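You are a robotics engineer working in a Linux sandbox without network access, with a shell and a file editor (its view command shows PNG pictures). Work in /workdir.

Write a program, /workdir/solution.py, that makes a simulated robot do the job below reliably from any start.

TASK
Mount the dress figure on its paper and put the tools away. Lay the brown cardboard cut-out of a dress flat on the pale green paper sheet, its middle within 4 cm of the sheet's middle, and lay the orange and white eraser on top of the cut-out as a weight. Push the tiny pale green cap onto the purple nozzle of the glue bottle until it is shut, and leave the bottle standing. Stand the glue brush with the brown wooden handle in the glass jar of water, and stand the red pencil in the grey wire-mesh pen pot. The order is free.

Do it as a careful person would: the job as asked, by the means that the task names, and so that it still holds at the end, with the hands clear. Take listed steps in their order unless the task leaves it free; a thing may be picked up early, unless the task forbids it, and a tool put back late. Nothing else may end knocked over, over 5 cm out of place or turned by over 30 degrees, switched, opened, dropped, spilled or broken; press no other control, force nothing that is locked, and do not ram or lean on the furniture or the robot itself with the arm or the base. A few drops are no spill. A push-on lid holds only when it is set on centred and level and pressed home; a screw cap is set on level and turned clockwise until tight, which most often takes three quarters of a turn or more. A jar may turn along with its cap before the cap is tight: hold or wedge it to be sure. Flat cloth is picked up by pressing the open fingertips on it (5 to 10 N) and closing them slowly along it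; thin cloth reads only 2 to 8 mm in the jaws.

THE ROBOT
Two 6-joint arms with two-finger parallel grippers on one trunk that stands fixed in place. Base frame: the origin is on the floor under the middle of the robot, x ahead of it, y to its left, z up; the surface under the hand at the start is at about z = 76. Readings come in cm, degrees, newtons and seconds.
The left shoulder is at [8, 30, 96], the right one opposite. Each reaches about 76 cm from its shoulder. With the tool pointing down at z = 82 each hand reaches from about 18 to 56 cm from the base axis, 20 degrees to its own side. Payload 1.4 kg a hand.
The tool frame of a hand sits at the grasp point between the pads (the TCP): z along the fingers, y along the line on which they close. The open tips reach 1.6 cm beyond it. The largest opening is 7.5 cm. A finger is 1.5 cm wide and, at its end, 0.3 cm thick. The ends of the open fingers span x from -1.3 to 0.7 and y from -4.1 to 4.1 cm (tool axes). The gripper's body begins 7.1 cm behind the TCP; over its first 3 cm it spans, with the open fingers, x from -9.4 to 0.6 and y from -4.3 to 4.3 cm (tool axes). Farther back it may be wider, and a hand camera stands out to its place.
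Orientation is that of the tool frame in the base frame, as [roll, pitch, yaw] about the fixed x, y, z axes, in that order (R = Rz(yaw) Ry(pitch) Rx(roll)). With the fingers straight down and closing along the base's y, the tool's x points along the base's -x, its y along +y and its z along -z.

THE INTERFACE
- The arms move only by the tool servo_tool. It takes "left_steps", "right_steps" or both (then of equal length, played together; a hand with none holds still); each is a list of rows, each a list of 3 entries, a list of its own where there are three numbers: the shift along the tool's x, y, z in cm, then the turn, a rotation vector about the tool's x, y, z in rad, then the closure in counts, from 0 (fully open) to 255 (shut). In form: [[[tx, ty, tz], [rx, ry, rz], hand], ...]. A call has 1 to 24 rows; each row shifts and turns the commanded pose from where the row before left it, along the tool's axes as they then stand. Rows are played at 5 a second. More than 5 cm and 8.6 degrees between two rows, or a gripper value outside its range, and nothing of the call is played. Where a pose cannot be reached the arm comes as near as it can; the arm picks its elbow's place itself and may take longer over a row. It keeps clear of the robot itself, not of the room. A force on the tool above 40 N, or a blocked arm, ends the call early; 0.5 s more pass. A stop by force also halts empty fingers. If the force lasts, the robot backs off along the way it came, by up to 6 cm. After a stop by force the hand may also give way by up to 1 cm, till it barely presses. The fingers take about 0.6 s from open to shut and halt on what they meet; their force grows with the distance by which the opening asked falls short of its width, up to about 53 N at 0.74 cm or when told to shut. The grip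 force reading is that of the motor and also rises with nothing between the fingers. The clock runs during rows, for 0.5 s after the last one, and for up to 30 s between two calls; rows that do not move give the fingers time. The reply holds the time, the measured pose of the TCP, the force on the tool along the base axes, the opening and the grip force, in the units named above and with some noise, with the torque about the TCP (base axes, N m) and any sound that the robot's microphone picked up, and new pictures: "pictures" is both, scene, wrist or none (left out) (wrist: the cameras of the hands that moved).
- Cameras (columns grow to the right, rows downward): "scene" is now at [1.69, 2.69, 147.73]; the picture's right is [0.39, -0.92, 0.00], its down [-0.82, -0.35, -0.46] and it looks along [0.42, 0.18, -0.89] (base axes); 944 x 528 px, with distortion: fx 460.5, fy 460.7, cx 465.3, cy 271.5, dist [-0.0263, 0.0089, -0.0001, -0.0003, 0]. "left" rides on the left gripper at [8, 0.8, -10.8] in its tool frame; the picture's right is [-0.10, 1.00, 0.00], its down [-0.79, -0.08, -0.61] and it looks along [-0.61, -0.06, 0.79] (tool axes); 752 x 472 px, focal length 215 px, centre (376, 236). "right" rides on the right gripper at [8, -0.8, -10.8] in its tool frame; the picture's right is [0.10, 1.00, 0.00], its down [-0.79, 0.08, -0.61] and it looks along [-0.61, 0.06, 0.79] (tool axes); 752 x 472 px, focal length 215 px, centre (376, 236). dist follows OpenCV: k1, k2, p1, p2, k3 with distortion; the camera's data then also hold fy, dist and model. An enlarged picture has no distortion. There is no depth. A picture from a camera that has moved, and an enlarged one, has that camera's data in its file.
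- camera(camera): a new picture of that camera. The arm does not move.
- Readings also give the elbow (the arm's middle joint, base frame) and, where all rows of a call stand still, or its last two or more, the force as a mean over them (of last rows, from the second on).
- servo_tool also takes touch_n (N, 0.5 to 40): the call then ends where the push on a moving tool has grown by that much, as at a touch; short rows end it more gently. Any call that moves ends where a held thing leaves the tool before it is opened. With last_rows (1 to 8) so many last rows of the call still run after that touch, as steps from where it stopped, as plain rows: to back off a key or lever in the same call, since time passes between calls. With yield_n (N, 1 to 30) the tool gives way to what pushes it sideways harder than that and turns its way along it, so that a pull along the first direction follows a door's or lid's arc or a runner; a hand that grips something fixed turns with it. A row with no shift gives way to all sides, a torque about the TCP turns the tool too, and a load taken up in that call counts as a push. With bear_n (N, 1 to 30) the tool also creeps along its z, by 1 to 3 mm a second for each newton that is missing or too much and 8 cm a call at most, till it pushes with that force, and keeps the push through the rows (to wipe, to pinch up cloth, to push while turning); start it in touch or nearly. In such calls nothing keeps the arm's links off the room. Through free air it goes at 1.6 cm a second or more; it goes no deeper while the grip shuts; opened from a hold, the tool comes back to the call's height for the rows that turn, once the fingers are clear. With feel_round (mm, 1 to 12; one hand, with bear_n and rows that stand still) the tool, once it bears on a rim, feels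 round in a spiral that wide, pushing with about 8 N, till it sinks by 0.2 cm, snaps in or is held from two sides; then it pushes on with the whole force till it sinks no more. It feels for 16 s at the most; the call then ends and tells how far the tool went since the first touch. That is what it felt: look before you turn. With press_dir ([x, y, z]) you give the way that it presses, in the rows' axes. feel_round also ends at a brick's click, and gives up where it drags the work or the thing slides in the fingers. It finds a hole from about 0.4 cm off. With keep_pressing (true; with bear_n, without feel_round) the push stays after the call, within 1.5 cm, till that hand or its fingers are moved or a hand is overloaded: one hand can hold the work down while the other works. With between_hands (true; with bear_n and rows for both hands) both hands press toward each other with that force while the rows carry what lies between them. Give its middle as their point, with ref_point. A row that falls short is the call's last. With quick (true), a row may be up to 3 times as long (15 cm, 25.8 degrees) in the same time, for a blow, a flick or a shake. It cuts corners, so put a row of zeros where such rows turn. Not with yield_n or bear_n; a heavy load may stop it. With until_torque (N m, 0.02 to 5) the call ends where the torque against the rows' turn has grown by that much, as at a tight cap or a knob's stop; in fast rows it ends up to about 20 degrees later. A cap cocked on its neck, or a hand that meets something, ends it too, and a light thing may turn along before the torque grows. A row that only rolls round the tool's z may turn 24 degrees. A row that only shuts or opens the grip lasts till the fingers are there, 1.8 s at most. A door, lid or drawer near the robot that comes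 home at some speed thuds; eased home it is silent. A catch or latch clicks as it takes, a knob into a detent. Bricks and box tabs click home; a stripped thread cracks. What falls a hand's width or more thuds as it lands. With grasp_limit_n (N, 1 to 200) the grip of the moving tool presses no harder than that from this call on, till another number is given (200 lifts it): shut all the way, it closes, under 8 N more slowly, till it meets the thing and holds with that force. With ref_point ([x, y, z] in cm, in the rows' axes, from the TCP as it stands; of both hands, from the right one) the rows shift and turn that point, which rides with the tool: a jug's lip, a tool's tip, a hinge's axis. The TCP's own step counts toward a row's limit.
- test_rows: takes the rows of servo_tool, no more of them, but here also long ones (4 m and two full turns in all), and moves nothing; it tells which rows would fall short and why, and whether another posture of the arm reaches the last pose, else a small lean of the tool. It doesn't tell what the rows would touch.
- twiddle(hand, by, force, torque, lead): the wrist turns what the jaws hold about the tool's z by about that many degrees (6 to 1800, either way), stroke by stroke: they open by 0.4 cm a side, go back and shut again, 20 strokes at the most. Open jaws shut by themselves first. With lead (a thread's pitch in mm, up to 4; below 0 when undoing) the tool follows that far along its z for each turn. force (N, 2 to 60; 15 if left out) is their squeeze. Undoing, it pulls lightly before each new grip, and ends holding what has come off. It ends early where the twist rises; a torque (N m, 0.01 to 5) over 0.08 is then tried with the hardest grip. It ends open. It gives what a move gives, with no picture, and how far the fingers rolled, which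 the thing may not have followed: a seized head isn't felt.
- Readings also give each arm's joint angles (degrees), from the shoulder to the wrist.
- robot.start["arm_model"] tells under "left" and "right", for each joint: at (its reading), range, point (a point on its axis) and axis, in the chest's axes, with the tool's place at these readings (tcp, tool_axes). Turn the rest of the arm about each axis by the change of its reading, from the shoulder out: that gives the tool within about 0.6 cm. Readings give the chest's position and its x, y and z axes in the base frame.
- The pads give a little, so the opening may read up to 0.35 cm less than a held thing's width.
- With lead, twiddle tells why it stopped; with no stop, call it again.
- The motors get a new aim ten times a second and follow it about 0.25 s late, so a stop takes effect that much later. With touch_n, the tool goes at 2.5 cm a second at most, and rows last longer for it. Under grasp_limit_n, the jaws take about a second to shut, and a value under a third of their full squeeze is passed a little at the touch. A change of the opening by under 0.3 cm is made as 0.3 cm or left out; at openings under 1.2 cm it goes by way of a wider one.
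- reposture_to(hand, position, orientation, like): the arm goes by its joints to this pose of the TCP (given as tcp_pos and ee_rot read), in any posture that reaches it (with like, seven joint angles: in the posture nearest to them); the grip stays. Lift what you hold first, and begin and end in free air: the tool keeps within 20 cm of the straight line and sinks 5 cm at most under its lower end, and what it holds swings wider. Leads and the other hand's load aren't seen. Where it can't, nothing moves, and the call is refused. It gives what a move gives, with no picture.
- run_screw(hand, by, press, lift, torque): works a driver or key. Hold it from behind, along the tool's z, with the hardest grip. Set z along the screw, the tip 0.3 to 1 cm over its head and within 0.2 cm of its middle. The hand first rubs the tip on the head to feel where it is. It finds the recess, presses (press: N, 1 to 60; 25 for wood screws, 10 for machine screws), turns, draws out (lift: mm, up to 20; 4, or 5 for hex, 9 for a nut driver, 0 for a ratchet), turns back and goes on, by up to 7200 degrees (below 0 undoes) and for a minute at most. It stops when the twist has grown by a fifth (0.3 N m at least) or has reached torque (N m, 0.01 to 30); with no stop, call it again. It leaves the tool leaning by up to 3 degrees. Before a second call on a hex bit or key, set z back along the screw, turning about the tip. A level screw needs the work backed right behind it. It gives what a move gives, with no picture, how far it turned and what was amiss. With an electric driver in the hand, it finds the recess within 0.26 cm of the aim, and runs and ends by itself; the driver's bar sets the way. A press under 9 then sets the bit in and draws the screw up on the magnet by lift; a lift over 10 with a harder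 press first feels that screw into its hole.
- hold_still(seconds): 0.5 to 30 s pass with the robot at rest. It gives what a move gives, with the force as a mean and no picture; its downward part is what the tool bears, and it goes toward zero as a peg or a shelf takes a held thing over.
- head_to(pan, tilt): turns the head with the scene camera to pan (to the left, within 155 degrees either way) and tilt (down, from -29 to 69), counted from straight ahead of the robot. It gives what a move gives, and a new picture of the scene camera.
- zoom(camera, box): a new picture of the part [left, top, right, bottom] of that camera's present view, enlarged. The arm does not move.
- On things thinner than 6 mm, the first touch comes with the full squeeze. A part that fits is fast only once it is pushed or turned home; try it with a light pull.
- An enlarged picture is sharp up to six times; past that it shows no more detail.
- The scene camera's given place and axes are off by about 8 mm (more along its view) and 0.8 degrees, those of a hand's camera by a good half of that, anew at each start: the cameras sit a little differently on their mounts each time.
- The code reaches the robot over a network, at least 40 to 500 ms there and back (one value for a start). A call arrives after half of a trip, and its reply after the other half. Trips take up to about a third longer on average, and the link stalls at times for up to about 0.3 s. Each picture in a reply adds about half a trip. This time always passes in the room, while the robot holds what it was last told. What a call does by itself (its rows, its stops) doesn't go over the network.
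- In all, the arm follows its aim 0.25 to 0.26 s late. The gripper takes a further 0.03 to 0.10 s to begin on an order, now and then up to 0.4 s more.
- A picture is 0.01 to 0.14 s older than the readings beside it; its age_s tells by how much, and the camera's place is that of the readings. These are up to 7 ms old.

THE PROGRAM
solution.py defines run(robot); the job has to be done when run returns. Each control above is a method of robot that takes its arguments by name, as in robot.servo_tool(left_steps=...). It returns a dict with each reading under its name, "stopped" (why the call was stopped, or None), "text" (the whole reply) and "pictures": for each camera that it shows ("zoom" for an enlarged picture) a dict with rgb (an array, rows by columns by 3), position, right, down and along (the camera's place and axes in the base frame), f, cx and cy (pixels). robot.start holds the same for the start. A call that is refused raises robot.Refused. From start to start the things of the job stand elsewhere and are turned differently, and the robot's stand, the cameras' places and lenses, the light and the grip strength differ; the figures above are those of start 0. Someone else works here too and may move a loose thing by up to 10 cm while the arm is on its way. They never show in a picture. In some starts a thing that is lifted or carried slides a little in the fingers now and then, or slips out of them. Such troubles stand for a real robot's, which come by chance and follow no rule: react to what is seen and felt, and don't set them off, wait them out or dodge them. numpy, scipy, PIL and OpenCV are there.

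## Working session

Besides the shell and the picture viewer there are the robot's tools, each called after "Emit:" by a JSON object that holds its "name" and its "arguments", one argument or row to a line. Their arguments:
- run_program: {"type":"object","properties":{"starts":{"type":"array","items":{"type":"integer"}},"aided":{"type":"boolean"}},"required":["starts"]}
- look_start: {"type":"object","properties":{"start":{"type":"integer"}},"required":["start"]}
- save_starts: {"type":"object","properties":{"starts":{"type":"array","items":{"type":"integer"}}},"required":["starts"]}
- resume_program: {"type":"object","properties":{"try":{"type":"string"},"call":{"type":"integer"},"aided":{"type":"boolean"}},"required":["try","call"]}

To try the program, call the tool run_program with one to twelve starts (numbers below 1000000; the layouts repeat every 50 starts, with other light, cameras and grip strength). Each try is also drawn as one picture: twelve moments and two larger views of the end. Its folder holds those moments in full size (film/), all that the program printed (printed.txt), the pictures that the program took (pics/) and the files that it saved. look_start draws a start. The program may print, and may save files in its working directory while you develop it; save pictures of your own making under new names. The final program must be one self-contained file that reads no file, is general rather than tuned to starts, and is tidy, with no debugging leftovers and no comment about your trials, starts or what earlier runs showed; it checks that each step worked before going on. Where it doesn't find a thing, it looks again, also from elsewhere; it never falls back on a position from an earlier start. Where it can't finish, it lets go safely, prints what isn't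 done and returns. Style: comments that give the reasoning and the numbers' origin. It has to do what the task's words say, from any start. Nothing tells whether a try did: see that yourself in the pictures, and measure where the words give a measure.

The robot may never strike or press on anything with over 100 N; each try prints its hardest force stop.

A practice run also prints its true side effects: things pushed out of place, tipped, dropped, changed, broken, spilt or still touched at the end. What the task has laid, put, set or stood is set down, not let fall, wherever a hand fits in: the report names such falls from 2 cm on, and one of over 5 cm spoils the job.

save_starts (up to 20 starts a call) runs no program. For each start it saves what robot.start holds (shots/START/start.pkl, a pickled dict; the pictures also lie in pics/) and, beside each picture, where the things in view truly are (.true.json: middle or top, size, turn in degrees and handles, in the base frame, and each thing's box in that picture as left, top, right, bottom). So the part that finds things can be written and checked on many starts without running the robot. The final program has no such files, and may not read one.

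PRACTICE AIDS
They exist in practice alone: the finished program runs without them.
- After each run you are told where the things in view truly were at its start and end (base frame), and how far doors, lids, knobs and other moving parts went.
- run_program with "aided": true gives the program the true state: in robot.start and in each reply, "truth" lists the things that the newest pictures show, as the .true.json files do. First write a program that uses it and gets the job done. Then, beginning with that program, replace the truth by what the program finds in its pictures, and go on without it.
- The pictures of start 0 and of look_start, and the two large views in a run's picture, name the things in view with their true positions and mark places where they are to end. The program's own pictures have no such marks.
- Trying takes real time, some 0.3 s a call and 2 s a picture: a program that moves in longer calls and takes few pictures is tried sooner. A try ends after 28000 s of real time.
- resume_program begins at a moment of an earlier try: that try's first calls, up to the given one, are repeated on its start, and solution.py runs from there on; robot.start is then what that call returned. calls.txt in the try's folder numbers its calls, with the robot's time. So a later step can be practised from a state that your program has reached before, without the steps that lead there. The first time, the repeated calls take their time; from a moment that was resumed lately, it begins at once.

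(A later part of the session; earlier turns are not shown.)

Emit:
{"name": "run_program", "arguments": {
  "starts": [379,368,324,325,326,328,331,332,334,335],
  "aided": true
}}

```text
start 379: the program ran to its end; ended at 446 s after 187 calls; force stops 0; side effects: none; picture: runs/026_start379/film.png
truly, at the start (base frame, cm): cardboard dress cut-out middle [21.9, -42.9, 76.2], turned -147.0 degrees; green paper sheet middle [12.0, -21.9, 76.2], its own corners [[14.6, -3.9, 76.1], [-5.7, -25.4, 77.0], [9.6, -39.7, 77.4], [29.9, -18.4, 76.1]], 100% lying open; eraser middle [40.4, -49.0, 76.6], turned -130.0 degrees; glue bottle middle [37.8, -8.1, 82.4], turned -159.0 degrees; glue brush middle [59.8, 1.2, 76.6], turned 61.0 degrees; brush water jar middle [32.0, -26.7, 80.4], turned -57.0 degrees; pencil middle [39.7, 2.6, 76.4], turned 120.0 degrees; pen pot middle [43.7, -36.1, 80.9], turned 39.0 degrees; glue bottle cap middle [30.4, -9.2, 77.1], turned -135.0 degrees; cardboard base middle [63.5, 28.2, 76.5], turned -45.0 degrees; photo frame middle [70.1, -25.5, 76.5], turned -135.0 degrees; masking tape roll middle [67.2, -10.6, 76.9], turned -135.0 degrees; printer print key middle [77.2, -47.7, 79.1], slid to -0.0 (shut 0.0, open 0.2); printer cord middle [71.1, -58.9, 76.5]; ruler middle [29.3, -71.8, 76.1], turned -136.0 degrees; lake photo middle [79.9, 14.1, 76.1], its own corners [[78.0, 19.6, 76.0], [74.1, 14.6, 76.0], [81.8, 8.6, 76.0], [85.7, 13.7, 76.0]], 100% lying open
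truly, at the end (base frame, cm): cardboard dress cut-out middle [14.5, -22.3, 76.2], turned 104.0 degrees; green paper sheet middle [12.0, -21.8, 76.1], its own corners [[14.9, -3.9, 76.1], [-5.9, -25.0, 77.0], [9.2, -39.6, 77.4], [29.8, -18.6, 76.2]], 100% lying open; eraser middle [18.5, -21.0, 76.9], turned 9.0 degrees; glue bottle middle [37.8, -8.2, 82.4], turned -159.0 degrees; glue brush middle [33.9, -25.8, 84.3], turned -160.0 degrees; brush water jar middle [32.0, -26.7, 80.4], turned -57.0 degrees; pencil middle [45.0, -35.1, 83.6], turned 43.0 degrees; pen pot middle [43.7, -36.1, 80.9], turned 40.0 degrees; rolled paper rose middle [4.2, -71.4, 76.6], turned -135.0 degrees; rolled paper rose middle [-1.1, -67.5, 76.6], turned -135.0 degrees; wooden star middle [9.8, -76.5, 76.2], turned -125.0 degrees; ruler middle [29.3, -71.8, 76.1], turned -136.0 degrees; rolled paper rose middle [-0.7, -73.5, 76.6], turned -135.0 degrees; wooden star middle [4.9, -79.4, 76.2], turned -95.0 degrees; glue gun switch middle [33.0, -84.4, 87.0], slid to 0.0 (shut 0.0, open 0.7); glue stick in the gun middle [29.5, -87.9, 87.0], slid to 0.0 (shut 0.0, open 5.2)
truly, parts that move: printer print key slides from 0 (shut) to 2 (open) mm: -0 at the start, -0 to -0 on the way, -0 at the end; printer power key slides from 0 (shut) to 2 (open) mm: -0 at the start, -0 to -0 on the way, -0 at the end; printer lid turns from 0 (shut) to 105 (open) degrees: -0 at the start, -0 to -0 on the way, -0 at the end; glue gun switch slides from 0 (shut) to 7 (open) mm: 0 at the start, 0 to 0 on the way, 0 at the end; glue stick in the gun slides from 0 (shut) to 52 (open) mm: 0 at the start, 0 to 0 on the way, 0 at the end; glue gun stand turns from 0 (shut) to 95 (open) degrees: 0.2 at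 the start, 0.2 to 0.2 on the way, 0.2 at the end; glue gun trigger slides from 0 (shut) to 11 (open) mm: -0 at the start, -0 to -0 on the way, -0 at the end
solution.py:58: RuntimeWarning: overflow encountered in divide
  return np.clip((x - zero) / (one - zero), 0, 1)
Done: all five steps are checked.

start 368: the program ran to its end; ended at 426 s after 191 calls; force stops 0; side effects: green sheet was pushed out of place; picture: runs/026_start368/film.png
truly, at the start (base frame, cm): cardboard dress cut-out middle [49.8, -27.9, 76.2], turned -136.0 degrees; green paper sheet middle [29.0, -17.0, 76.2], its own corners [[18.1, -2.4, 76.1], [18.9, -32.0, 77.0], [39.9, -31.3, 77.4], [39.1, -1.9, 76.1]], 100% lying open; eraser middle [63.8, -16.1, 76.6], turned 89.0 degrees; glue bottle middle [44.6, -3.3, 82.4], turned 140.0 degrees; glue brush middle [45.8, 22.2, 76.6], turned -1.0 degrees; brush water jar middle [56.1, -13.5, 80.4], turned -117.0 degrees; pencil middle [37.5, 14.1, 76.4], turned 144.0 degrees; pen pot middle [60.9, 1.3, 80.9], turned -30.0 degrees; masking tape roll middle [60.0, 30.0, 76.9], turned -90.0 degrees; glue bottle cap middle [33.0, 5.0, 77.1], turned -90.0 degrees; cardboard base middle [29.9, 54.8, 76.5], turned 0.0 degrees; lake photo middle [51.5, 56.5, 76.1], its own corners [[46.3, 59.1, 76.0], [47.1, 52.7, 76.0], [56.7, 53.9, 76.0], [55.9, 60.3, 76.0]], 100% lying open; rolled paper rose middle [52.0, -58.5, 76.6], turned -90.0 degrees; cardboard strut middle [65.0, 51.0, 76.2], turned -102.0 degrees; rolled paper rose middle [58.5, -57.5, 76.6], turned -90.0 degrees; photo frame middle [72.6, 21.6, 76.5], turned -90.0 degrees
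truly, at the end (base frame, cm): cardboard dress cut-out middle [36.8, -50.2, 76.2], turned -3.0 degrees; green paper sheet middle [36.6, -50.3, 76.1], its own corners [[21.4, -60.2, 76.1], [50.9, -61.3, 77.0], [51.7, -40.4, 77.4], [22.3, -39.2, 76.1]], 100% lying open; eraser middle [38.0, -49.2, 76.9], turned 29.0 degrees; glue bottle middle [44.6, -3.3, 82.4], turned 140.0 degrees; glue brush middle [54.5, -12.2, 84.3], turned -40.0 degrees; brush water jar middle [56.1, -13.5, 80.4], turned -117.0 degrees; pencil middle [61.6, -0.2, 83.5], turned 128.0 degrees; pen pot middle [60.9, 1.3, 80.9], turned -30.0 degrees; cardboard base middle [29.9, 54.8, 76.5], turned 0.0 degrees; rolled paper rose middle [52.0, -58.5, 76.6], turned -90.0 degrees; lake photo middle [51.5, 56.5, 76.1], its own corners [[46.3, 59.1, 76.0], [47.1, 52.7, 76.0], [56.7, 53.9, 76.0], [55.9, 60.3, 76.0]], 100% lying open
truly, parts that move: printer power key slides from 0 (shut) to 2 (open) mm: -0 at the start, -0 to -0 on the way, -0 at the end; glue gun stand turns from 0 (shut) to 95 (open) degrees: 0.2 at the start, 0.2 to 0.2 on the way, 0.2 at the end; glue gun trigger slides from 0 (shut) to 11 (open) mm: -0 at the start, -0 to -0 on the way, -0 at the end; glue gun switch slides from 0 (shut) to 7 (open) mm: 0 at the start, 0 to 0 on the way, 0 at the end; printer print key slides from 0 (shut) to 2 (open) mm: -0 at the start, -0 to -0 on the way, -0 at the end; printer lid turns from 0 (shut) to 105 (open) degrees: -0 at the start, -0 to -0 on the way, -0 at the end
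Looking again: the arm cannot reach along its way
Looking again: the brush is not to be seen from above
Done: all five steps are checked.

start 324: the program ran to its end; ended at 308 s after 152 calls; force stops 0; side effects: none; picture: runs/026_start324/film.png
truly, at the start (base frame, cm): cardboard dress cut-out middle [49.7, -16.5, 76.2], turned 175.0 degrees; green paper sheet middle [29.0, -12.0, 76.2], its own corners [[18.1, 2.6, 76.1], [18.9, -27.0, 77.0], [39.9, -26.3, 77.4], [39.1, 3.1, 76.1]], 100% lying open; eraser middle [61.4, -14.9, 76.6], turned -159.0 degrees; glue bottle middle [42.8, -1.8, 82.4], turned 61.0 degrees; glue brush middle [43.5, 44.3, 76.6], turned -90.0 degrees; brush water jar middle [63.1, -0.3, 80.4], turned 85.0 degrees; pencil middle [33.2, 29.1, 76.4], turned -116.0 degrees; pen pot middle [52.3, 2.7, 80.9], turned 164.0 degrees; masking tape roll middle [60.0, 35.0, 76.9], turned -90.0 degrees; glue bottle cap middle [33.0, 10.0, 77.1], turned -90.0 degrees; rolled paper rose middle [52.0, -53.5, 76.6], turned -90.0 degrees; rolled paper rose middle [58.5, -52.5, 76.6], turned -90.0 degrees; cardboard base middle [29.9, 59.8, 76.5], turned 0.0 degrees; rolled paper rose middle [56.5, -57.5, 76.6], turned -90.0 degrees; photo frame middle [72.6, 26.6, 76.5], turned -90.0 degrees; lake photo middle [51.5, 61.5, 76.1], its own corners [[46.3, 64.1, 76.0], [47.1, 57.7, 76.0], [56.7, 58.9, 76.0], [55.9, 65.3, 76.0]], 100% lying open
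truly, at the end (base frame, cm): cardboard dress cut-out middle [29.4, -11.3, 76.2], turned -90.0 degrees; green paper sheet middle [29.0, -11.1, 76.1], its own corners [[17.8, 3.2, 76.1], [19.2, -26.3, 77.0], [40.2, -25.2, 77.4], [38.8, 4.2, 76.1]], 100% lying open; eraser middle [28.2, -12.2, 77.0], turned -49.0 degrees; glue bottle middle [42.8, -1.8, 82.4], turned 61.0 degrees; glue brush middle [63.8, -2.2, 84.3], turned 115.0 degrees; brush water jar middle [63.1, -0.3, 80.4], turned 85.0 degrees; pencil middle [52.0, 1.2, 83.5], turned 90.0 degrees; pen pot middle [52.3, 2.7, 80.9], turned 164.0 degrees; cardboard base middle [29.9, 59.8, 76.5], turned 0.0 degrees; lake photo middle [51.5, 61.5, 76.1], its own corners [[46.3, 64.1, 76.0], [47.1, 57.7, 76.0], [56.7, 58.9, 76.0], [55.9, 65.3, 76.0]], 100% lying open; rolled paper rose middle [52.0, -53.5, 76.6], turned -90.0 degrees
truly, parts that move: glue gun switch slides from 0 (shut) to 7 (open) mm: 0 at the start, 0 to 0 on the way, 0 at the end; glue gun stand turns from 0 (shut) to 95 (open) degrees: 0.2 at the start, 0.2 to 0.2 on the way, 0.2 at the end; glue gun trigger slides from 0 (shut) to 11 (open) mm: -0 at the start, -0 to -0 on the way, -0 at the end; printer power key slides from 0 (shut) to 2 (open) mm: -0 at the start, -0 to -0 on the way, -0 at the end; printer print key slides from 0 (shut) to 2 (open) mm: -0 at the start, -0 to -0 on the way, -0 at the end
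solution.py:58: RuntimeWarning: overflow encountered in divide
  return np.clip((x - zero) / (one - zero), 0, 1)
Done: all five steps are checked.

start 325: the program ran to its end; ended at 342 s after 153 calls; force stops 0; side effects: none; picture: runs/026_start325/film.png
truly, at the start (base frame, cm): cardboard dress cut-out middle [50.0, -20.0, 76.2], turned 0.0 degrees; green paper sheet middle [34.0, -17.0, 76.2], its own corners [[23.1, -2.4, 76.1], [23.9, -32.0, 77.0], [44.9, -31.3, 77.4], [44.1, -1.9, 76.1]], 100% lying open; eraser middle [56.7, -21.5, 76.6], turned -161.0 degrees; glue bottle middle [48.6, 3.7, 82.4], turned 159.0 degrees; glue brush middle [36.6, 20.3, 76.6], turned 113.0 degrees; brush water jar middle [57.2, -3.7, 80.4], turned 93.0 degrees; pencil middle [54.1, 16.3, 76.4], turned 105.0 degrees; pen pot middle [62.3, 13.7, 80.9], turned -1.0 degrees; masking tape roll middle [65.0, 30.0, 76.9], turned -90.0 degrees; cardboard base middle [34.9, 54.8, 76.5], turned 0.0 degrees; glue bottle cap middle [38.0, 5.0, 77.1], turned -90.0 degrees; lake photo middle [56.5, 56.5, 76.1], its own corners [[51.3, 59.1, 76.0], [52.1, 52.7, 76.0], [61.7, 53.9, 76.0], [60.9, 60.3, 76.0]], 100% lying open; rolled paper rose middle [57.0, -58.5, 76.6], turned -90.0 degrees; cardboard strut middle [70.0, 51.0, 76.2], turned -102.0 degrees; rolled paper rose middle [63.5, -57.5, 76.6], turned -90.0 degrees; photo frame middle [77.6, 21.6, 76.5], turned -90.0 degrees
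truly, at the end (base frame, cm): cardboard dress cut-out middle [33.9, -17.3, 76.2], turned 20.0 degrees; green paper sheet middle [33.8, -16.8, 76.1], its own corners [[22.9, -2.3, 76.1], [23.8, -31.9, 77.0], [44.7, -31.1, 77.4], [43.9, -1.7, 76.1]], 100% lying open; eraser middle [34.3, -19.1, 76.9], turned -70.0 degrees; glue bottle middle [48.6, 3.7, 82.4], turned 158.0 degrees; glue brush middle [58.9, -4.9, 84.3], turned 148.0 degrees; brush water jar middle [57.2, -3.7, 80.4], turned 93.0 degrees; pencil middle [63.4, 12.5, 83.6], turned -56.0 degrees; pen pot middle [62.3, 13.7, 80.9], turned -1.0 degrees; cardboard base middle [34.9, 54.8, 76.5], turned 0.0 degrees
truly, parts that move: glue gun stand turns from 0 (shut) to 95 (open) degrees: 0.2 at the start, 0.2 to 0.2 on the way, 0.2 at the end; printer print key slides from 0 (shut) to 2 (open) mm: -0 at the start, -0 to -0 on the way, -0 at the end; printer power key slides from 0 (shut) to 2 (open) mm: -0 at the start, -0 to -0 on the way, -0 at the end
Looking again: the eraser is not to be seen from above
solution.py:58: RuntimeWarning: overflow encountered in divide
  return np.clip((x - zero) / (one - zero), 0, 1)
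Done: all five steps are checked.

start 326: the program ran to its end; ended at 293 s after 150 calls; force stops 0; side effects: none; picture: runs/026_start326/film.png
truly, at the start (base frame, cm): cardboard dress cut-out middle [48.7, -17.8, 76.2], turned 25.0 degrees; green paper sheet middle [29.0, -12.0, 76.2], its own corners [[18.1, 2.6, 76.1], [18.9, -27.0, 77.0], [39.9, -26.3, 77.4], [39.1, 3.1, 76.1]], 100% lying open; eraser middle [58.8, -14.1, 76.6], turned -68.0 degrees; glue bottle middle [43.7, 11.8, 82.4], turned 110.0 degrees; glue brush middle [28.8, 29.6, 76.6], turned -117.0 degrees; brush water jar middle [49.0, -1.1, 80.4], turned -84.0 degrees; pencil middle [43.9, 28.8, 76.4], turned 56.0 degrees; pen pot middle [53.8, 12.1, 80.9], turned 159.0 degrees; glue bottle cap middle [33.0, 10.0, 77.1], turned -90.0 degrees; masking tape roll middle [60.0, 35.0, 76.9], turned -90.0 degrees; rolled paper rose middle [52.0, -53.5, 76.6], turned -90.0 degrees; rolled paper rose middle [58.5, -52.5, 76.6], turned -90.0 degrees; cardboard base middle [29.9, 59.8, 76.5], turned 0.0 degrees; rolled paper rose middle [56.5, -57.5, 76.6], turned -90.0 degrees; photo frame middle [72.6, 26.6, 76.5], turned -90.0 degrees; lake photo middle [51.5, 61.5, 76.1], its own corners [[46.3, 64.1, 76.0], [47.1, 57.7, 76.0], [56.7, 58.9, 76.0], [55.9, 65.3, 76.0]], 100% lying open
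truly, at the end (base frame, cm): cardboard dress cut-out middle [29.5, -12.1, 76.2], turned 133.0 degrees; green paper sheet middle [29.1, -12.1, 76.1], its own corners [[18.2, 2.5, 76.1], [18.9, -27.1, 77.0], [39.9, -26.5, 77.4], [39.2, 3.0, 76.2]], 100% lying open; eraser middle [30.7, -10.8, 77.0], turned 34.0 degrees; glue bottle middle [43.6, 11.9, 82.4], turned 109.0 degrees; glue brush middle [51.0, -0.5, 84.3], turned -167.0 degrees; brush water jar middle [49.0, -1.1, 80.4], turned -84.0 degrees; pencil middle [54.0, 10.5, 83.6], turned -86.0 degrees; pen pot middle [53.8, 12.1, 80.9], turned 159.0 degrees; cardboard base middle [29.9, 59.8, 76.5], turned 0.0 degrees; lake photo middle [51.5, 61.5, 76.1], its own corners [[46.3, 64.1, 76.0], [47.1, 57.7, 76.0], [56.7, 58.9, 76.0], [55.9, 65.3, 76.0]], 100% lying open; rolled paper rose middle [52.0, -53.5, 76.6], turned -90.0 degrees
truly, parts that move: glue gun stand turns from 0 (shut) to 95 (open) degrees: 0.2 at the start, 0.2 to 0.2 on the way, 0.2 at the end; printer print key slides from 0 (shut) to 2 (open) mm: -0 at the start, -0 to -0 on the way, -0 at the end; printer power key slides from 0 (shut) to 2 (open) mm: -0 at the start, -0 to -0 on the way, -0 at the end
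Looking again: the brush is not to be seen from above
Done: all five steps are checked.

start 328: the program ran to its end; ended at 320 s after 177 calls; force stops 0; side effects: none; picture: runs/026_start328/film.png
truly, at the start (base frame, cm): cardboard dress cut-out middle [51.8, -21.8, 76.2], turned -11.0 degrees; green paper sheet middle [34.0, -12.0, 76.2], its own corners [[23.1, 2.6, 76.1], [23.9, -27.0, 77.0], [44.9, -26.3, 77.4], [44.1, 3.1, 76.1]], 100% lying open; eraser middle [57.8, -7.2, 76.6], turned 178.0 degrees; glue bottle middle [44.4, 7.8, 82.4], turned 44.0 degrees; glue brush middle [49.4, 33.9, 76.6], turned -147.0 degrees; brush water jar middle [56.8, 1.0, 80.4], turned -16.0 degrees; pencil middle [52.3, 21.1, 76.4], turned 162.0 degrees; pen pot middle [57.0, 11.0, 80.9], turned -90.0 degrees; glue bottle cap middle [38.0, 10.0, 77.1], turned -90.0 degrees; masking tape roll middle [65.0, 35.0, 76.9], turned -90.0 degrees; rolled paper rose middle [57.0, -53.5, 76.6], turned -90.0 degrees; cardboard base middle [34.9, 59.8, 76.5], turned 0.0 degrees; rolled paper rose middle [63.5, -52.5, 76.6], turned -90.0 degrees; rolled paper rose middle [61.5, -57.5, 76.6], turned -90.0 degrees; lake photo middle [56.5, 61.5, 76.1], its own corners [[51.3, 64.1, 76.0], [52.1, 57.7, 76.0], [61.7, 58.9, 76.0], [60.9, 65.3, 76.0]], 100% lying open; photo frame middle [77.6, 26.6, 76.5], turned -90.0 degrees
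truly, at the end (base frame, cm): cardboard dress cut-out middle [33.9, -12.8, 76.2], turned 20.0 degrees; green paper sheet middle [33.9, -12.1, 76.1], its own corners [[23.0, 2.5, 76.2], [23.9, -27.1, 77.0], [44.8, -26.4, 77.4], [44.0, 3.1, 76.1]], 100% lying open; eraser middle [34.7, -14.6, 76.9], turned -58.0 degrees; glue bottle middle [44.4, 7.8, 82.4], turned 44.0 degrees; glue brush middle [59.0, 0.4, 84.6], turned 156.0 degrees; brush water jar middle [56.8, 1.0, 80.4], turned -16.0 degrees; pencil middle [55.6, 11.9, 83.6], turned 153.0 degrees; pen pot middle [57.0, 11.0, 80.9], turned -90.0 degrees; cardboard base middle [34.9, 59.8, 76.5], turned 0.0 degrees
truly, parts that move: glue gun stand turns from 0 (shut) to 95 (open) degrees: 0.2 at the start, 0.2 to 0.2 on the way, 0.2 at the end; printer power key slides from 0 (shut) to 2 (open) mm: -0 at the start, -0 to -0 on the way, -0 at the end; printer print key slides from 0 (shut) to 2 (open) mm: -0 at the start, -0 to -0 on the way, -0 at the end
Looking again: the cut-out is not to be seen from above
Done: all five steps are checked.

start 331: the program ran to its end; ended at 595 s after 331 calls; force stops 0; side effects: green sheet was pushed out of place; cutout was dropped, not set down; cardboard dress cut-out was let fall 6 cm into its place; picture: runs/026_start331/film.png
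truly, at the start (base frame, cm): cardboard dress cut-out middle [49.5, -17.0, 76.2], turned -109.0 degrees; green paper sheet middle [29.0, -17.0, 76.2], its own corners [[18.1, -2.4, 76.1], [18.9, -32.0, 77.0], [39.9, -31.3, 77.4], [39.1, -1.9, 76.1]], 100% lying open; eraser middle [63.6, -23.9, 76.6], turned -34.0 degrees; glue bottle middle [53.2, 8.0, 82.4], turned 68.0 degrees; glue brush middle [44.8, 33.7, 76.6], turned -136.0 degrees; brush water jar middle [48.4, -6.0, 80.4], turned -153.0 degrees; pencil middle [34.0, 15.0, 76.4], turned 146.0 degrees; pen pot middle [62.3, 0.5, 80.9], turned -161.0 degrees; masking tape roll middle [60.0, 30.0, 76.9], turned -90.0 degrees; glue bottle cap middle [33.0, 5.0, 77.1], turned -90.0 degrees; cardboard base middle [29.9, 54.8, 76.5], turned 0.0 degrees; lake photo middle [51.5, 56.5, 76.1], its own corners [[46.3, 59.1, 76.0], [47.1, 52.7, 76.0], [56.7, 53.9, 76.0], [55.9, 60.3, 76.0]], 100% lying open; rolled paper rose middle [52.0, -58.5, 76.6], turned -90.0 degrees; cardboard strut middle [65.0, 51.0, 76.2], turned -102.0 degrees; rolled paper rose middle [58.5, -57.5, 76.6], turned -90.0 degrees; photo frame middle [72.6, 21.6, 76.5], turned -90.0 degrees
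truly, at the end (base frame, cm): green paper sheet middle [30.6, -11.6, 77.0], its own corners [[16.2, -22.1, 79.7], [45.4, -21.7, 77.4], [45.0, -0.9, 76.9], [15.7, -1.7, 76.5]], 97% lying open; eraser middle [63.6, -23.9, 76.6], turned -34.0 degrees; glue bottle middle [53.2, 8.0, 82.4], turned 68.0 degrees; glue brush middle [48.4, -8.0, 84.3], turned 96.0 degrees; brush water jar middle [48.4, -6.0, 80.4], turned -153.0 degrees; pencil middle [62.9, -1.0, 83.5], turned 95.0 degrees; pen pot middle [62.3, 0.5, 80.9], turned -161.0 degrees; cardboard base middle [29.9, 54.8, 76.5], turned 0.0 degrees; lake photo middle [51.5, 56.5, 76.1], its own corners [[46.3, 59.1, 76.0], [47.1, 52.7, 76.0], [56.7, 53.9, 76.0], [55.9, 60.3, 76.0]], 100% lying open; rolled paper rose middle [52.0, -58.5, 76.6], turned -90.0 degrees; poppies photo middle [52.5, 66.0, 76.2], its own corners [[48.2, 69.9, 76.0], [47.2, 63.6, 76.0], [56.8, 62.1, 76.0], [57.8, 68.4, 76.0]], 100% lying open
truly, parts that move: printer power key slides from 0 (shut) to 2 (open) mm: -0 at the start, -0 to -0 on the way, -0 at the end; glue gun stand turns from 0 (shut) to 95 (open) degrees: 0.2 at the start, 0.2 to 0.2 on the way, 0.2 at the end; printer print key slides from 0 (shut) to 2 (open) mm: -0 at the start, -0 to -0 on the way, -0 at the end; printer lid turns from 0 (shut) to 105 (open) degrees: -0 at the start, -0 to -0 on the way, -0 at the end
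Looking again: stopped in row 13 (right hand): the held thing left the tool; the commanded pose is now the mea
Looking again: the jaws did not close on the cut-out
Looking again: the sheet is not where it was
Not done: lay the cut-out on the sheet; lay the eraser on the cut-out

start 332: the program ran to its end; ended at 267 s after 151 calls; force stops 0; side effects: none; picture: runs/026_start332/film.png
truly, at the start (base frame, cm): cardboard dress cut-out middle [50.3, -20.0, 76.2], turned 2.0 degrees; green paper sheet middle [29.0, -12.0, 76.2], its own corners [[18.1, 2.6, 76.1], [18.9, -27.0, 77.0], [39.9, -26.3, 77.4], [39.1, 3.1, 76.1]], 100% lying open; eraser middle [64.5, -11.4, 76.6], turned -6.0 degrees; glue bottle middle [31.8, 15.5, 82.4], turned -66.0 degrees; glue brush middle [44.1, 44.4, 76.6], turned -128.0 degrees; brush water jar middle [56.0, 0.0, 80.4], turned -116.0 degrees; pencil middle [48.6, 23.8, 76.4], turned -10.0 degrees; pen pot middle [57.1, 14.0, 80.9], turned 116.0 degrees; masking tape roll middle [60.0, 35.0, 76.9], turned -90.0 degrees; glue bottle cap middle [33.0, 10.0, 77.1], turned -90.0 degrees; rolled paper rose middle [52.0, -53.5, 76.6], turned -90.0 degrees; rolled paper rose middle [58.5, -52.5, 76.6], turned -90.0 degrees; cardboard base middle [29.9, 59.8, 76.5], turned 0.0 degrees; rolled paper rose middle [56.5, -57.5, 76.6], turned -90.0 degrees; photo frame middle [72.6, 26.6, 76.5], turned -90.0 degrees; lake photo middle [51.5, 61.5, 76.1], its own corners [[46.3, 64.1, 76.0], [47.1, 57.7, 76.0], [56.7, 58.9, 76.0], [55.9, 65.3, 76.0]], 100% lying open
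truly, at the end (base frame, cm): cardboard dress cut-out middle [29.4, -12.3, 76.2], turned -93.0 degrees; green paper sheet middle [28.9, -12.0, 76.1], its own corners [[18.0, 2.6, 76.1], [18.8, -27.0, 77.0], [39.8, -26.3, 77.4], [39.0, 3.1, 76.1]], 100% lying open; eraser middle [27.6, -11.5, 77.0], turned 120.0 degrees; glue bottle middle [31.9, 15.5, 82.4], turned -66.0 degrees; glue brush middle [58.2, 0.4, 84.6], turned -173.0 degrees; brush water jar middle [56.0, 0.0, 80.4], turned -116.0 degrees; pencil middle [56.0, 12.9, 83.5], turned 36.0 degrees; pen pot middle [57.1, 14.0, 80.9], turned 116.0 degrees; cardboard base middle [29.9, 59.8, 76.5], turned 0.0 degrees; lake photo middle [51.5, 61.5, 76.1], its own corners [[46.3, 64.1, 76.0], [47.1, 57.7, 76.0], [56.7, 58.9, 76.0], [55.9, 65.3, 76.0]], 100% lying open
truly, parts that move: glue gun stand turns from 0 (shut) to 95 (open) degrees: 0.2 at the start, 0.2 to 0.2 on the way, 0.2 at the end; printer power key slides from 0 (shut) to 2 (open) mm: -0 at the start, -0 to -0 on the way, -0 at the end; printer print key slides from 0 (shut) to 2 (open) mm: -0 at the start, -0 to -0 on the way, -0 at the end; glue gun trigger slides from 0 (shut) to 11 (open) mm: -0 at the start, -0 to -0 on the way, -0 at the end
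Done: all five steps are checked.

start 334: the program ran to its end; ended at 423 s after 211 calls; force stops 0; side effects: none; picture: runs/026_start334/film.png
truly, at the start (base frame, cm): cardboard dress cut-out middle [55.0, -26.6, 76.2], turned -145.0 degrees; green paper sheet middle [34.0, -17.0, 76.2], its own corners [[23.1, -2.4, 76.1], [23.9, -32.0, 77.0], [44.9, -31.3, 77.4], [44.1, -1.9, 76.1]], 100% lying open; eraser middle [72.1, -20.8, 76.6], turned -80.0 degrees; glue bottle middle [49.6, 9.5, 82.4], turned 80.0 degrees; glue brush middle [46.1, 34.2, 76.6], turned -4.0 degrees; brush water jar middle [50.7, -2.0, 80.4], turned 63.0 degrees; pencil middle [44.9, 18.6, 76.4], turned 160.0 degrees; pen pot middle [67.4, -0.1, 80.9], turned -77.0 degrees; cardboard base middle [34.9, 54.8, 76.5], turned 0.0 degrees; masking tape roll middle [65.0, 30.0, 76.9], turned -90.0 degrees; glue bottle cap middle [38.0, 5.0, 77.1], turned -90.0 degrees; lake photo middle [56.5, 56.5, 76.1], its own corners [[51.3, 59.1, 76.0], [52.1, 52.7, 76.0], [61.7, 53.9, 76.0], [60.9, 60.3, 76.0]], 100% lying open; rolled paper rose middle [57.0, -58.5, 76.6], turned -90.0 degrees; rolled paper rose middle [63.5, -57.5, 76.6], turned -90.0 degrees; cardboard strut middle [70.0, 51.0, 76.2], turned -102.0 degrees; rolled paper rose middle [61.5, -62.5, 76.6], turned -90.0 degrees
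truly, at the end (base frame, cm): cardboard dress cut-out middle [32.0, -17.6, 76.2], turned 10.0 degrees; green paper sheet middle [32.2, -17.4, 76.1], its own corners [[21.7, -2.6, 76.1], [21.7, -32.1, 77.0], [42.7, -32.0, 77.4], [42.8, -2.6, 76.1]], 100% lying open; eraser middle [31.9, -17.5, 77.0], turned 98.0 degrees; glue bottle middle [49.6, 9.5, 82.4], turned 80.0 degrees; glue brush middle [50.7, 0.5, 85.3], turned -78.0 degrees; brush water jar middle [50.7, -2.0, 80.4], turned 63.0 degrees; pencil middle [68.3, -1.3, 83.5], turned 120.0 degrees; pen pot middle [67.4, -0.1, 80.9], turned -77.0 degrees; cardboard base middle [34.9, 54.8, 76.5], turned 0.0 degrees
truly, parts that move: glue gun stand turns from 0 (shut) to 95 (open) degrees: 0.2 at the start, 0.2 to 0.2 on the way, 0.2 at the end; glue gun trigger slides from 0 (shut) to 11 (open) mm: -0 at the start, -0 to -0 on the way, -0 at the end; printer lid turns from 0 (shut) to 105 (open) degrees: -0 at the start, -0 to -0 on the way, -0 at the end
Looking again: stopped in row 6 (right hand): the held thing left the tool; the commanded pose is now the meas
Done: all five steps are checked.

start 335: the program ran to its end; ended at 314 s after 168 calls; force stops 0; side effects: none; picture: runs/026_start335/film.png
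truly, at the start (base frame, cm): cardboard dress cut-out middle [46.8, -22.5, 76.2], turned 180.0 degrees; green paper sheet middle [29.0, -17.0, 76.2], its own corners [[18.1, -2.4, 76.1], [18.9, -32.0, 77.0], [39.9, -31.3, 77.4], [39.1, -1.9, 76.1]], 100% lying open; eraser middle [47.3, -10.0, 76.6], turned 51.0 degrees; glue bottle middle [43.3, 3.2, 82.4], turned -165.0 degrees; glue brush middle [45.1, 18.5, 76.6], turned 92.0 degrees; brush water jar middle [56.3, -4.2, 80.4], turned 34.0 degrees; pencil middle [38.1, 23.0, 76.4], turned 116.0 degrees; pen pot middle [57.2, 7.6, 80.9], turned 121.0 degrees; masking tape roll middle [60.0, 30.0, 76.9], turned -90.0 degrees; glue bottle cap middle [33.0, 5.0, 77.1], turned -90.0 degrees; cardboard base middle [29.9, 54.8, 76.5], turned 0.0 degrees; lake photo middle [51.5, 56.5, 76.1], its own corners [[46.3, 59.1, 76.0], [47.1, 52.7, 76.0], [56.7, 53.9, 76.0], [55.9, 60.3, 76.0]], 100% lying open; rolled paper rose middle [52.0, -58.5, 76.6], turned -90.0 degrees; cardboard strut middle [65.0, 51.0, 76.2], turned -102.0 degrees; rolled paper rose middle [58.5, -57.5, 76.6], turned -90.0 degrees; photo frame middle [72.6, 21.6, 76.5], turned -90.0 degrees
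truly, at the end (base frame, cm): cardboard dress cut-out middle [28.8, -17.1, 76.2], turned -89.0 degrees; green paper sheet middle [29.0, -17.0, 76.1], its own corners [[18.1, -2.4, 76.1], [18.9, -32.0, 77.0], [39.9, -31.3, 77.4], [39.1, -1.9, 76.1]], 100% lying open; eraser middle [26.6, -16.2, 76.9], turned 125.0 degrees; glue bottle middle [43.2, 3.3, 82.4], turned -165.0 degrees; glue brush middle [58.3, -4.3, 84.3], turned 180.0 degrees; brush water jar middle [56.3, -4.2, 80.4], turned 34.0 degrees; pencil middle [56.1, 6.5, 83.6], turned -126.0 degrees; pen pot middle [57.2, 7.6, 80.9], turned 121.0 degrees; cardboard base middle [29.9, 54.8, 76.5], turned 0.0 degrees; lake photo middle [51.5, 56.5, 76.1], its own corners [[46.3, 59.1, 76.0], [47.1, 52.7, 76.0], [56.7, 53.9, 76.0], [55.9, 60.3, 76.0]], 100% lying open; rolled paper rose middle [52.0, -58.5, 76.6], turned -90.0 degrees
truly, parts that move: printer power key slides from 0 (shut) to 2 (open) mm: -0 at the start, -0 to -0 on the way, -0 at the end; printer print key slides from 0 (shut) to 2 (open) mm: -0 at the start, -0 to -0 on the way, -0 at the end
solution.py:58: RuntimeWarning: overflow encountered in divide
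  return np.clip((x - zero) / (one - zero), 0, 1)
Done: all five steps are checked.
```

```bash
cd /workdir; python3 dev/judge.py 026; sed -n 10,60p runs/026_start368/debug.txt | cut -c1-200; python3 dev/events.py 026_start368 | head -20
```

```text
026_start324 fig 0.4 t0 er [-1.2 -0.9] y-49 m2.3 t0 snap True pencil z[76.2, 90.8] brush z[76.2, 92.4] {'sheet': 0.9} F17 []
026_start325 fig 0.5 t0 er [-1.8  0.2] y0 m3.0 t0 snap True pencil z[76.3, 90.9] brush z[76.2, 92.4] {} F18 []
026_start326 fig 0.4 t0 er [-1.8 -0.1] y-9 m3.1 t0 snap True pencil z[76.3, 90.9] brush z[76.2, 92.4] {} F17 []
026_start328 fig 0.7 t0 er [-2.  -0.1] y12 m3.1 t0 snap True pencil z[76.3, 90.9] brush z[76.2, 93.1] {} F18 []
026_start331 fig 1.3 t0 er [-11.8 -33.5] y55 m-33.5 t0 snap True pencil z[76.2, 90.8] brush z[76.2, 92.5] {'sheet': 5.6} F16 []
026_start332 fig 0.6 t0 er [-1.8  0.7] y-57 m2.6 t0 snap True pencil z[76.2, 90.8] brush z[76.1, 93.0] {} F16 []
026_start334 fig 0.3 t0 er [0.1 0.1] y-2 m2.7 t0 snap True pencil z[76.2, 90.8] brush z[76.2, 94.3] {'sheet': 1.8} F16 []
026_start335 fig 0.2 t0 er [-2.2  0.9] y-56 m2.3 t0 snap True pencil z[76.3, 90.9] brush z[76.2, 92.4] {} F18 []
026_start368 fig 0.2 t0 er [ 1.1 -1.1] y-58 m1.2 t0 snap True pencil z[76.2, 90.8] brush z[76.2, 92.4] {'sheet': 34.2} F19 []
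026_start379 fig 2.5 t0 er [-4.2 -0.3] y-5 m0.4 t0 snap True pencil z[76.3, 90.9] brush z[76.2, 92.4] {} F16 []
21  plan MountFigure cut-out 0.0 right
24    spot cut-out hand True 0.81/0.79 [ 49.55 -28.62  76.  ] ([49.8, -27.9, 76.2], -136.0, 0)
24   measure cut-out True
29 lifted cut-out r tilt1 w3.04 bel [ 49.44 -28.48  80.27] true ([49.8, -27.8, 80.2], -136.0, 1) tgt (array([ 28.62, -17.47,  76.  ]), ([29.0, -17.0, 76.2], None, None))
31    remains sheet 0.96
31   measure sheet True
31 over cut-out r tilt0 w3.02 bel [ 28.62 -17.52  79.99] true ([28.9, -17.1, 80.2], -90.0, 1) tgt (array([ 28.62, -17.47,  76.  ]), ([29.0, -17.0, 76.2], None, None))
37    remains sheet 0.93
42    spot cut-out 1 True 0.94/0.88 [ 28.59 -17.51  76.05] ([28.8, -17.0, 76.3], -90.0, 1)
42  drag eraser 5.4 right [[ 6.39 -8.    0.11]]
42  plan WeighDown eraser 7.0 right
47    spot eraser hand True 0.99/0.97 [ 63.67 -17.85  76.6 ] ([63.8, -16.1, 76.6], 89.0, 0)
47   measure eraser True
53 Looking again: the arm cannot reach along its way
59    spot eraser 1 True 0.83/0.69 [ 70.16 -26.89  76.6 ] ([70.7, -25.1, 76.6], 78.0, 0)
59  plan WeighDown eraser 5.7 right
59  plan SetAside eraser 3.8 right
64    spot eraser hand True 0.87/0.79 [ 70.41 -26.59  76.6 ] ([70.7, -25.1, 76.6], 78.0, 0)
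64   measure eraser True
68 lifted eraser r tilt40 w2.26 bel [ 70.14 -26.77  80.14] true ([71.0, -24.9, 80.0], 53.0, 1) tgt (array([ 28.59, -17.51,  76.05]), ([28.8, -17.0, 76.3], -90.0, 1))
71    spot cut-out hand True 0.97/0.93 [ 28.36 -17.54  76.05] ([28.8, -17.0, 76.3], -90.0, 1)
71   measure cut-out True
71 over eraser r tilt41 w2.26 bel [ 28.71 -17.58  80.72] true ([30.2, -18.0, 80.9], -53.0, 1) tgt (array([ 28.37, -17.55,  76.05]), ([28.8, -17.0, 76.3], -90.0, 1))
77    remains cut-out 1.01
82    spot sheet 1 False -0.31/-0.22 [  9.88 -14.94  76.  ] ([36.6, -50.3, 76.1], None, None)
82    spot cut-out 1 False 0.01/0.01 [ 29.75 -16.46  76.05] ([36.8, -50.2, 76.2], -3.0, 0)
82    spot eraser 1 False 0.00/0.00 [ 28.57 -17.55  76.95] ([38.0, -49.2, 76.9], 29.0, 0)
100    spot sheet 11 True 0.74/0.70 [ 36.31 -50.75  76.  ] ([36.6, -50.3, 76.1], None, None)
100    spot cut-out 11 False 0.40/0.27 [ 35.49 -52.89  76.  ] ([36.8, -50.2, 76.2], -3.0, 0)
100    spot cut-out 11 True 0.82/0.77 [ 36.35 -50.79  76.  ] ([36.8, -50.2, 76.2], -3.0, 0)
100    spot eraser 11 True 0.95/0.83 [ 36.47 -50.6   76.6 ] ([38.0, -49.2, 76.9], 29.0, 0)
100  plan CapBottle cap 0.1 right
105    spot cap hand True 0.93/0.91 [32.64  4.79 76.  ] 0.93/0.56 [31.96  4.76 76.75] ([33.0, 5.0, 77.1], -90.0, 0)
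105   measure cap True
110 lifted cap r tilt0 w1.33 bel [32.41  4.62 80.18] true ([32.8, 4.9, 81.4], -90.0, 4) tgt (array([44.85, -4.2 , 76.  ]), ([44.6, -3.3, 82.4], 140.0, 0))
114    spot bottle hand True 0.69/0.62 [44.27 -3.93 76.  ] ([44.6, -3.3, 82.4], 140.0, 0)
114   measure bottle True
114 over cap r tilt0 w1.33 bel [44.97 -4.39 90.45] true ([45.1, -3.7, 91.9], 50.0, 4) tgt (array([44.27, -3.93, 76.  ]), ([44.6, -3.3, 82.4], 140.0, 0))
125    spot bottle 1 True 0.58/0.41 [44.74 -3.74 76.  ] ([44.6, -3.3, 82.4], 140.0, 0)
125  plan StandIn pencil 0.3 left
128    spot pencil hand True 1.00/0.92 [36.5  14.22 76.4 ] ([37.5, 14.1, 76.4], 144.0, 0)
128   measure pencil True
133 lifted pencil l tilt10 w0.61 bel [36.34 14.29 80.75] true ([37.3, 14.1, 80.6], 144.0, 2) tgt (array([60.77,  0.55, 76.  ]), ([60.9, 1.3, 80.9], -30.0, 0))
138    remains pot 0.96
138   measure pot True
138 over pencil l tilt62 w0.61 bel [61.72 -0.3  97.09] true ([62.0, 0.2, 97.7], 128.0, 71) tgt (array([60.77,  0.55, 76.  ]), ([60.9, 1.3, 80.9], -30.0, 0))
146    remains pot 1.03
154    spot pencil 1 True 0.78/0.68 [59.7  -0.48 84.79] ([61.6, -0.2, 83.5], 128.0, 57)
154  plan StandIn brush inf None
154  plan SetAside brush 0.3 left
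157    spot brush hand False 0.00/0.00 [46.03 21.56 76.6 ] ([40.0, 14.1, 76.5], 8.0, 147)
== /workdir/runs/026_start368
  79 -> 80 192.7 cut [ 29.1 -17.2  76.2] [ 34.  -47.8  76.2] 0 tcp [13.91 59.59 99.28] [ 27.97 -16.22  81.86]
  79 -> 80 192.7 sheet [ 29.1 -17.1  76.2] [ 33.8 -47.8  76.2] None tcp [13.91 59.59 99.28] [ 27.97 -16.22  81.86]
  79 -> 80 192.7 eraser [ 30.2 -18.2  77. ] [ 35.2 -46.9  76.9] 0 tcp [13.91 59.59 99.28] [ 27.97 -16.22  81.86]
  80 -> 81 198.7 cut [ 34.  -47.8  76.2] [ 36.8 -50.2  76.2] 0 tcp [13.91 59.59 99.29] [ 14.09 -59.83  98.91]
  80 -> 81 198.7 sheet [ 33.8 -47.8  76.2] [ 36.6 -50.3  76.1] None tcp [13.91 59.59 99.29] [ 14.09 -59.83  98.91]
  80 -> 81 198.7 eraser [ 35.2 -46.9  76.9] [ 38.  -49.2  76.9] 0 tcp [13.91 59.59 99.29] [ 14.09 -59.83  98.91]
  118 279.4  snap [14.06 59.48 99.26] [43.97 -2.91 88.55]
  155 -> 156 358.2 brush [45.8 22.2 76.6] [42.  16.5 76.5] 0 tcp [40.91 22.01 82.08] [ 13.74 -59.67  98.91]
  156 -> 159 364.5 brush [42.  16.5 76.5] [40.  14.5 76.5] 171 tcp [14.   59.62 98.97] [ 13.74 -59.66  98.92]
```

```bash
cd /workdir; sed -n 10,62p runs/026_start331/debug.txt | cut -c1-200; python3 dev/events.py 026_start331 | head -30
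```

```text
21  plan MountFigure cut-out 0.5 right
24    spot cut-out hand True 0.79/0.78 [ 49.59 -16.96  76.  ] ([49.5, -17.0, 76.2], -109.0, 0)
24   measure cut-out True
29 lifted cut-out r tilt9 w3.01 bel [ 49.46 -16.93  80.08] true ([49.3, -17.0, 80.2], -109.0, 1) tgt (array([ 28.91, -16.91,  76.  ]), ([29.0, -17.0, 76.2], None, None))
31 Looking again: stopped in row 13 (right hand): the held thing left the tool; the commanded pose is now the measured one
56    spot cut-out 11 True 0.80/0.72 [ 27.91 -16.74  76.  ] ([28.0, -16.8, 76.3], -90.0, 1)
56  plan MountFigure cut-out 2.0 right
59    spot cut-out hand True 0.90/0.87 [ 28.06 -16.7   76.  ] ([28.0, -16.8, 76.3], -90.0, 1)
59   measure cut-out True
64   lift_off [ 30.62 -16.72  77.87]
65 Looking again: the jaws did not close on the cut-out
70    spot cut-out 1 True 0.68/0.60 [ 27.76 -16.81  76.  ] ([27.6, -16.8, 76.5], -90.0, 3)
70  plan MountFigure cut-out 2.0 right
73    spot cut-out hand True 0.70/0.63 [ 27.8  -16.59  76.  ] ([27.6, -16.8, 76.5], -90.0, 3)
73   measure cut-out True
79   lift_off [ 30.53 -16.59  77.93]
81 lifted cut-out r tilt0 w3.04 bel [ 27.94 -16.61  80.16] true ([27.6, -16.8, 80.3], -90.0, 1) tgt (array([ 28.91, -16.91,  76.  ]), ([28.8, -17.4, 81.1], None, None))
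83    remains sheet 0.04
83   measure sheet False
84   make_way [ 40.43 -14.18 100.57]
85    spot sheet 1 False -0.16/0.20 [ 48.31 -26.56  76.  ] ([39.0, -14.8, 98.6], None, None)
85 Looking again: the sheet is not where it was
89 over cut-out r tilt1 w3.04 bel [ 29.9  -11.95  79.95] true ([30.0, -12.6, 80.1], 0.0, 1) tgt None
99    spot sheet 1 True 0.76/0.73 [ 31.56 -11.81  76.  ] ([30.6, -11.6, 77.0], None, None)
99    spot cut-out 1 False 0.00/0.00 [ 30. -12.  76.] ([29.9, -12.7, 76.2], 1.0, 0)
117    spot cut-out 11 False 0.27/0.20 [31.4  51.93 76.  ] ([29.9, -12.7, 76.2], 1.0, 0)
117    spot cut-out 11 False 0.27/0.20 [31.03 47.8  76.  ] ([29.9, -12.7, 76.2], 1.0, 0)
135    spot cut-out 11 False 0.28/0.19 [27.91 52.38 76.  ] ([29.9, -12.7, 76.2], 1.0, 0)
135    spot cut-out 11 False 0.27/0.20 [27.88 52.38 76.  ] ([29.9, -12.7, 76.2], 1.0, 0)
135  plan CapBottle cap 1.2 left
139    spot cap hand True 0.94/0.91 [32.66  4.97 76.  ] 0.65/0.47 [33.36  5.47 76.75] ([33.0, 5.0, 77.1], -90.0, 0)
139   measure cap True
145 lifted cap l tilt10 w1.3 bel [32.49  5.01 80.55] true ([32.8, 4.9, 81.8], -87.0, 4) tgt (array([53.4 ,  8.22, 76.  ]), ([53.2, 8.0, 82.4], 68.0, 0))
149    spot bottle hand True 0.69/0.52 [53.07  8.1  76.  ] ([53.2, 8.0, 82.4], 68.0, 0)
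149   measure bottle True
149 over cap l tilt10 w1.3 bel [53.32  8.12 90.42] true ([53.4, 8.0, 91.8], 92.0, 4) tgt (array([53.07,  8.1 , 76.  ]), ([53.2, 8.0, 82.4], 68.0, 0))
161    spot bottle 1 True 0.60/0.39 [53.41  8.14 76.  ] ([53.2, 8.0, 82.4], 68.0, 0)
179    spot cut-out 11 False 0.23/0.17 [31.44 51.78 76.  ] ([29.9, -12.7, 76.2], 1.0, 0)
179    spot cut-out 11 False 0.23/0.16 [31.48 49.38 76.  ] ([29.9, -12.7, 76.2], 1.0, 0)
197    spot cut-out 11 False 0.30/0.23 [60.28 52.26 76.  ] ([29.9, -12.7, 76.2], 1.0, 0)
197    spot cut-out 11 False 0.29/0.23 [60.28 52.26 76.  ] ([29.9, -12.7, 76.2], 1.0, 0)
197  plan StandIn pencil 0.8 left
200    spot pencil hand True 0.92/0.92 [33.56 15.22 76.4 ] ([34.0, 15.0, 76.4], 146.0, 0)
200   measure pencil True
206 lifted pencil l tilt0 w0.64 bel [33.49 15.24 80.71] true ([33.8, 14.9, 80.4], 146.0, 52) tgt (array([62.27,  0.47, 76.  ]), ([62.3, 0.5, 80.9], -161.0, 0))
211    remains pot 1.0
211   measure pot True
211 over pencil l tilt80 w0.64 bel [62.19 -0.35 97.53] true ([62.4, -0.4, 97.5], 97.0, 84) tgt (array([62.27,  0.47, 76.  ]), ([62.3, 0.5, 80.9], -161.0, 0))
219    remains pot 1.03
227    spot pencil 1 True 0.90/0.82 [62.5  -0.56 83.62] ([62.9, -1.0, 83.5], 95.0, 105)
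245    spot cut-out 11 False 0.27/0.18 [27.91 52.45 76.  ] ([29.9, -12.7, 76.2], 1.0, 0)
245    spot cut-out 11 False 0.29/0.21 [28.25 59.35 76.  ] ([29.9, -12.7, 76.2], 1.0, 0)
263    spot cut-out 11 False 0.23/0.17 [31.21 52.08 76.  ] ([29.9, -12.7, 76.2], 1.0, 0)
== /workdir/runs/026_start331
  31 64.4 stopped in row 13 (right hand): the held thing left the tool; the comm None [13.96 59.62 99.15] [ 31.76 -17.16  81.47]
  78 145.9  thud [13.95 59.6  99.1 ] [ 30.71 -16.84  77.92]
  154 289.4  snap [52.49  7.35 88.58] [ 13.85 -59.65  99.11]
```

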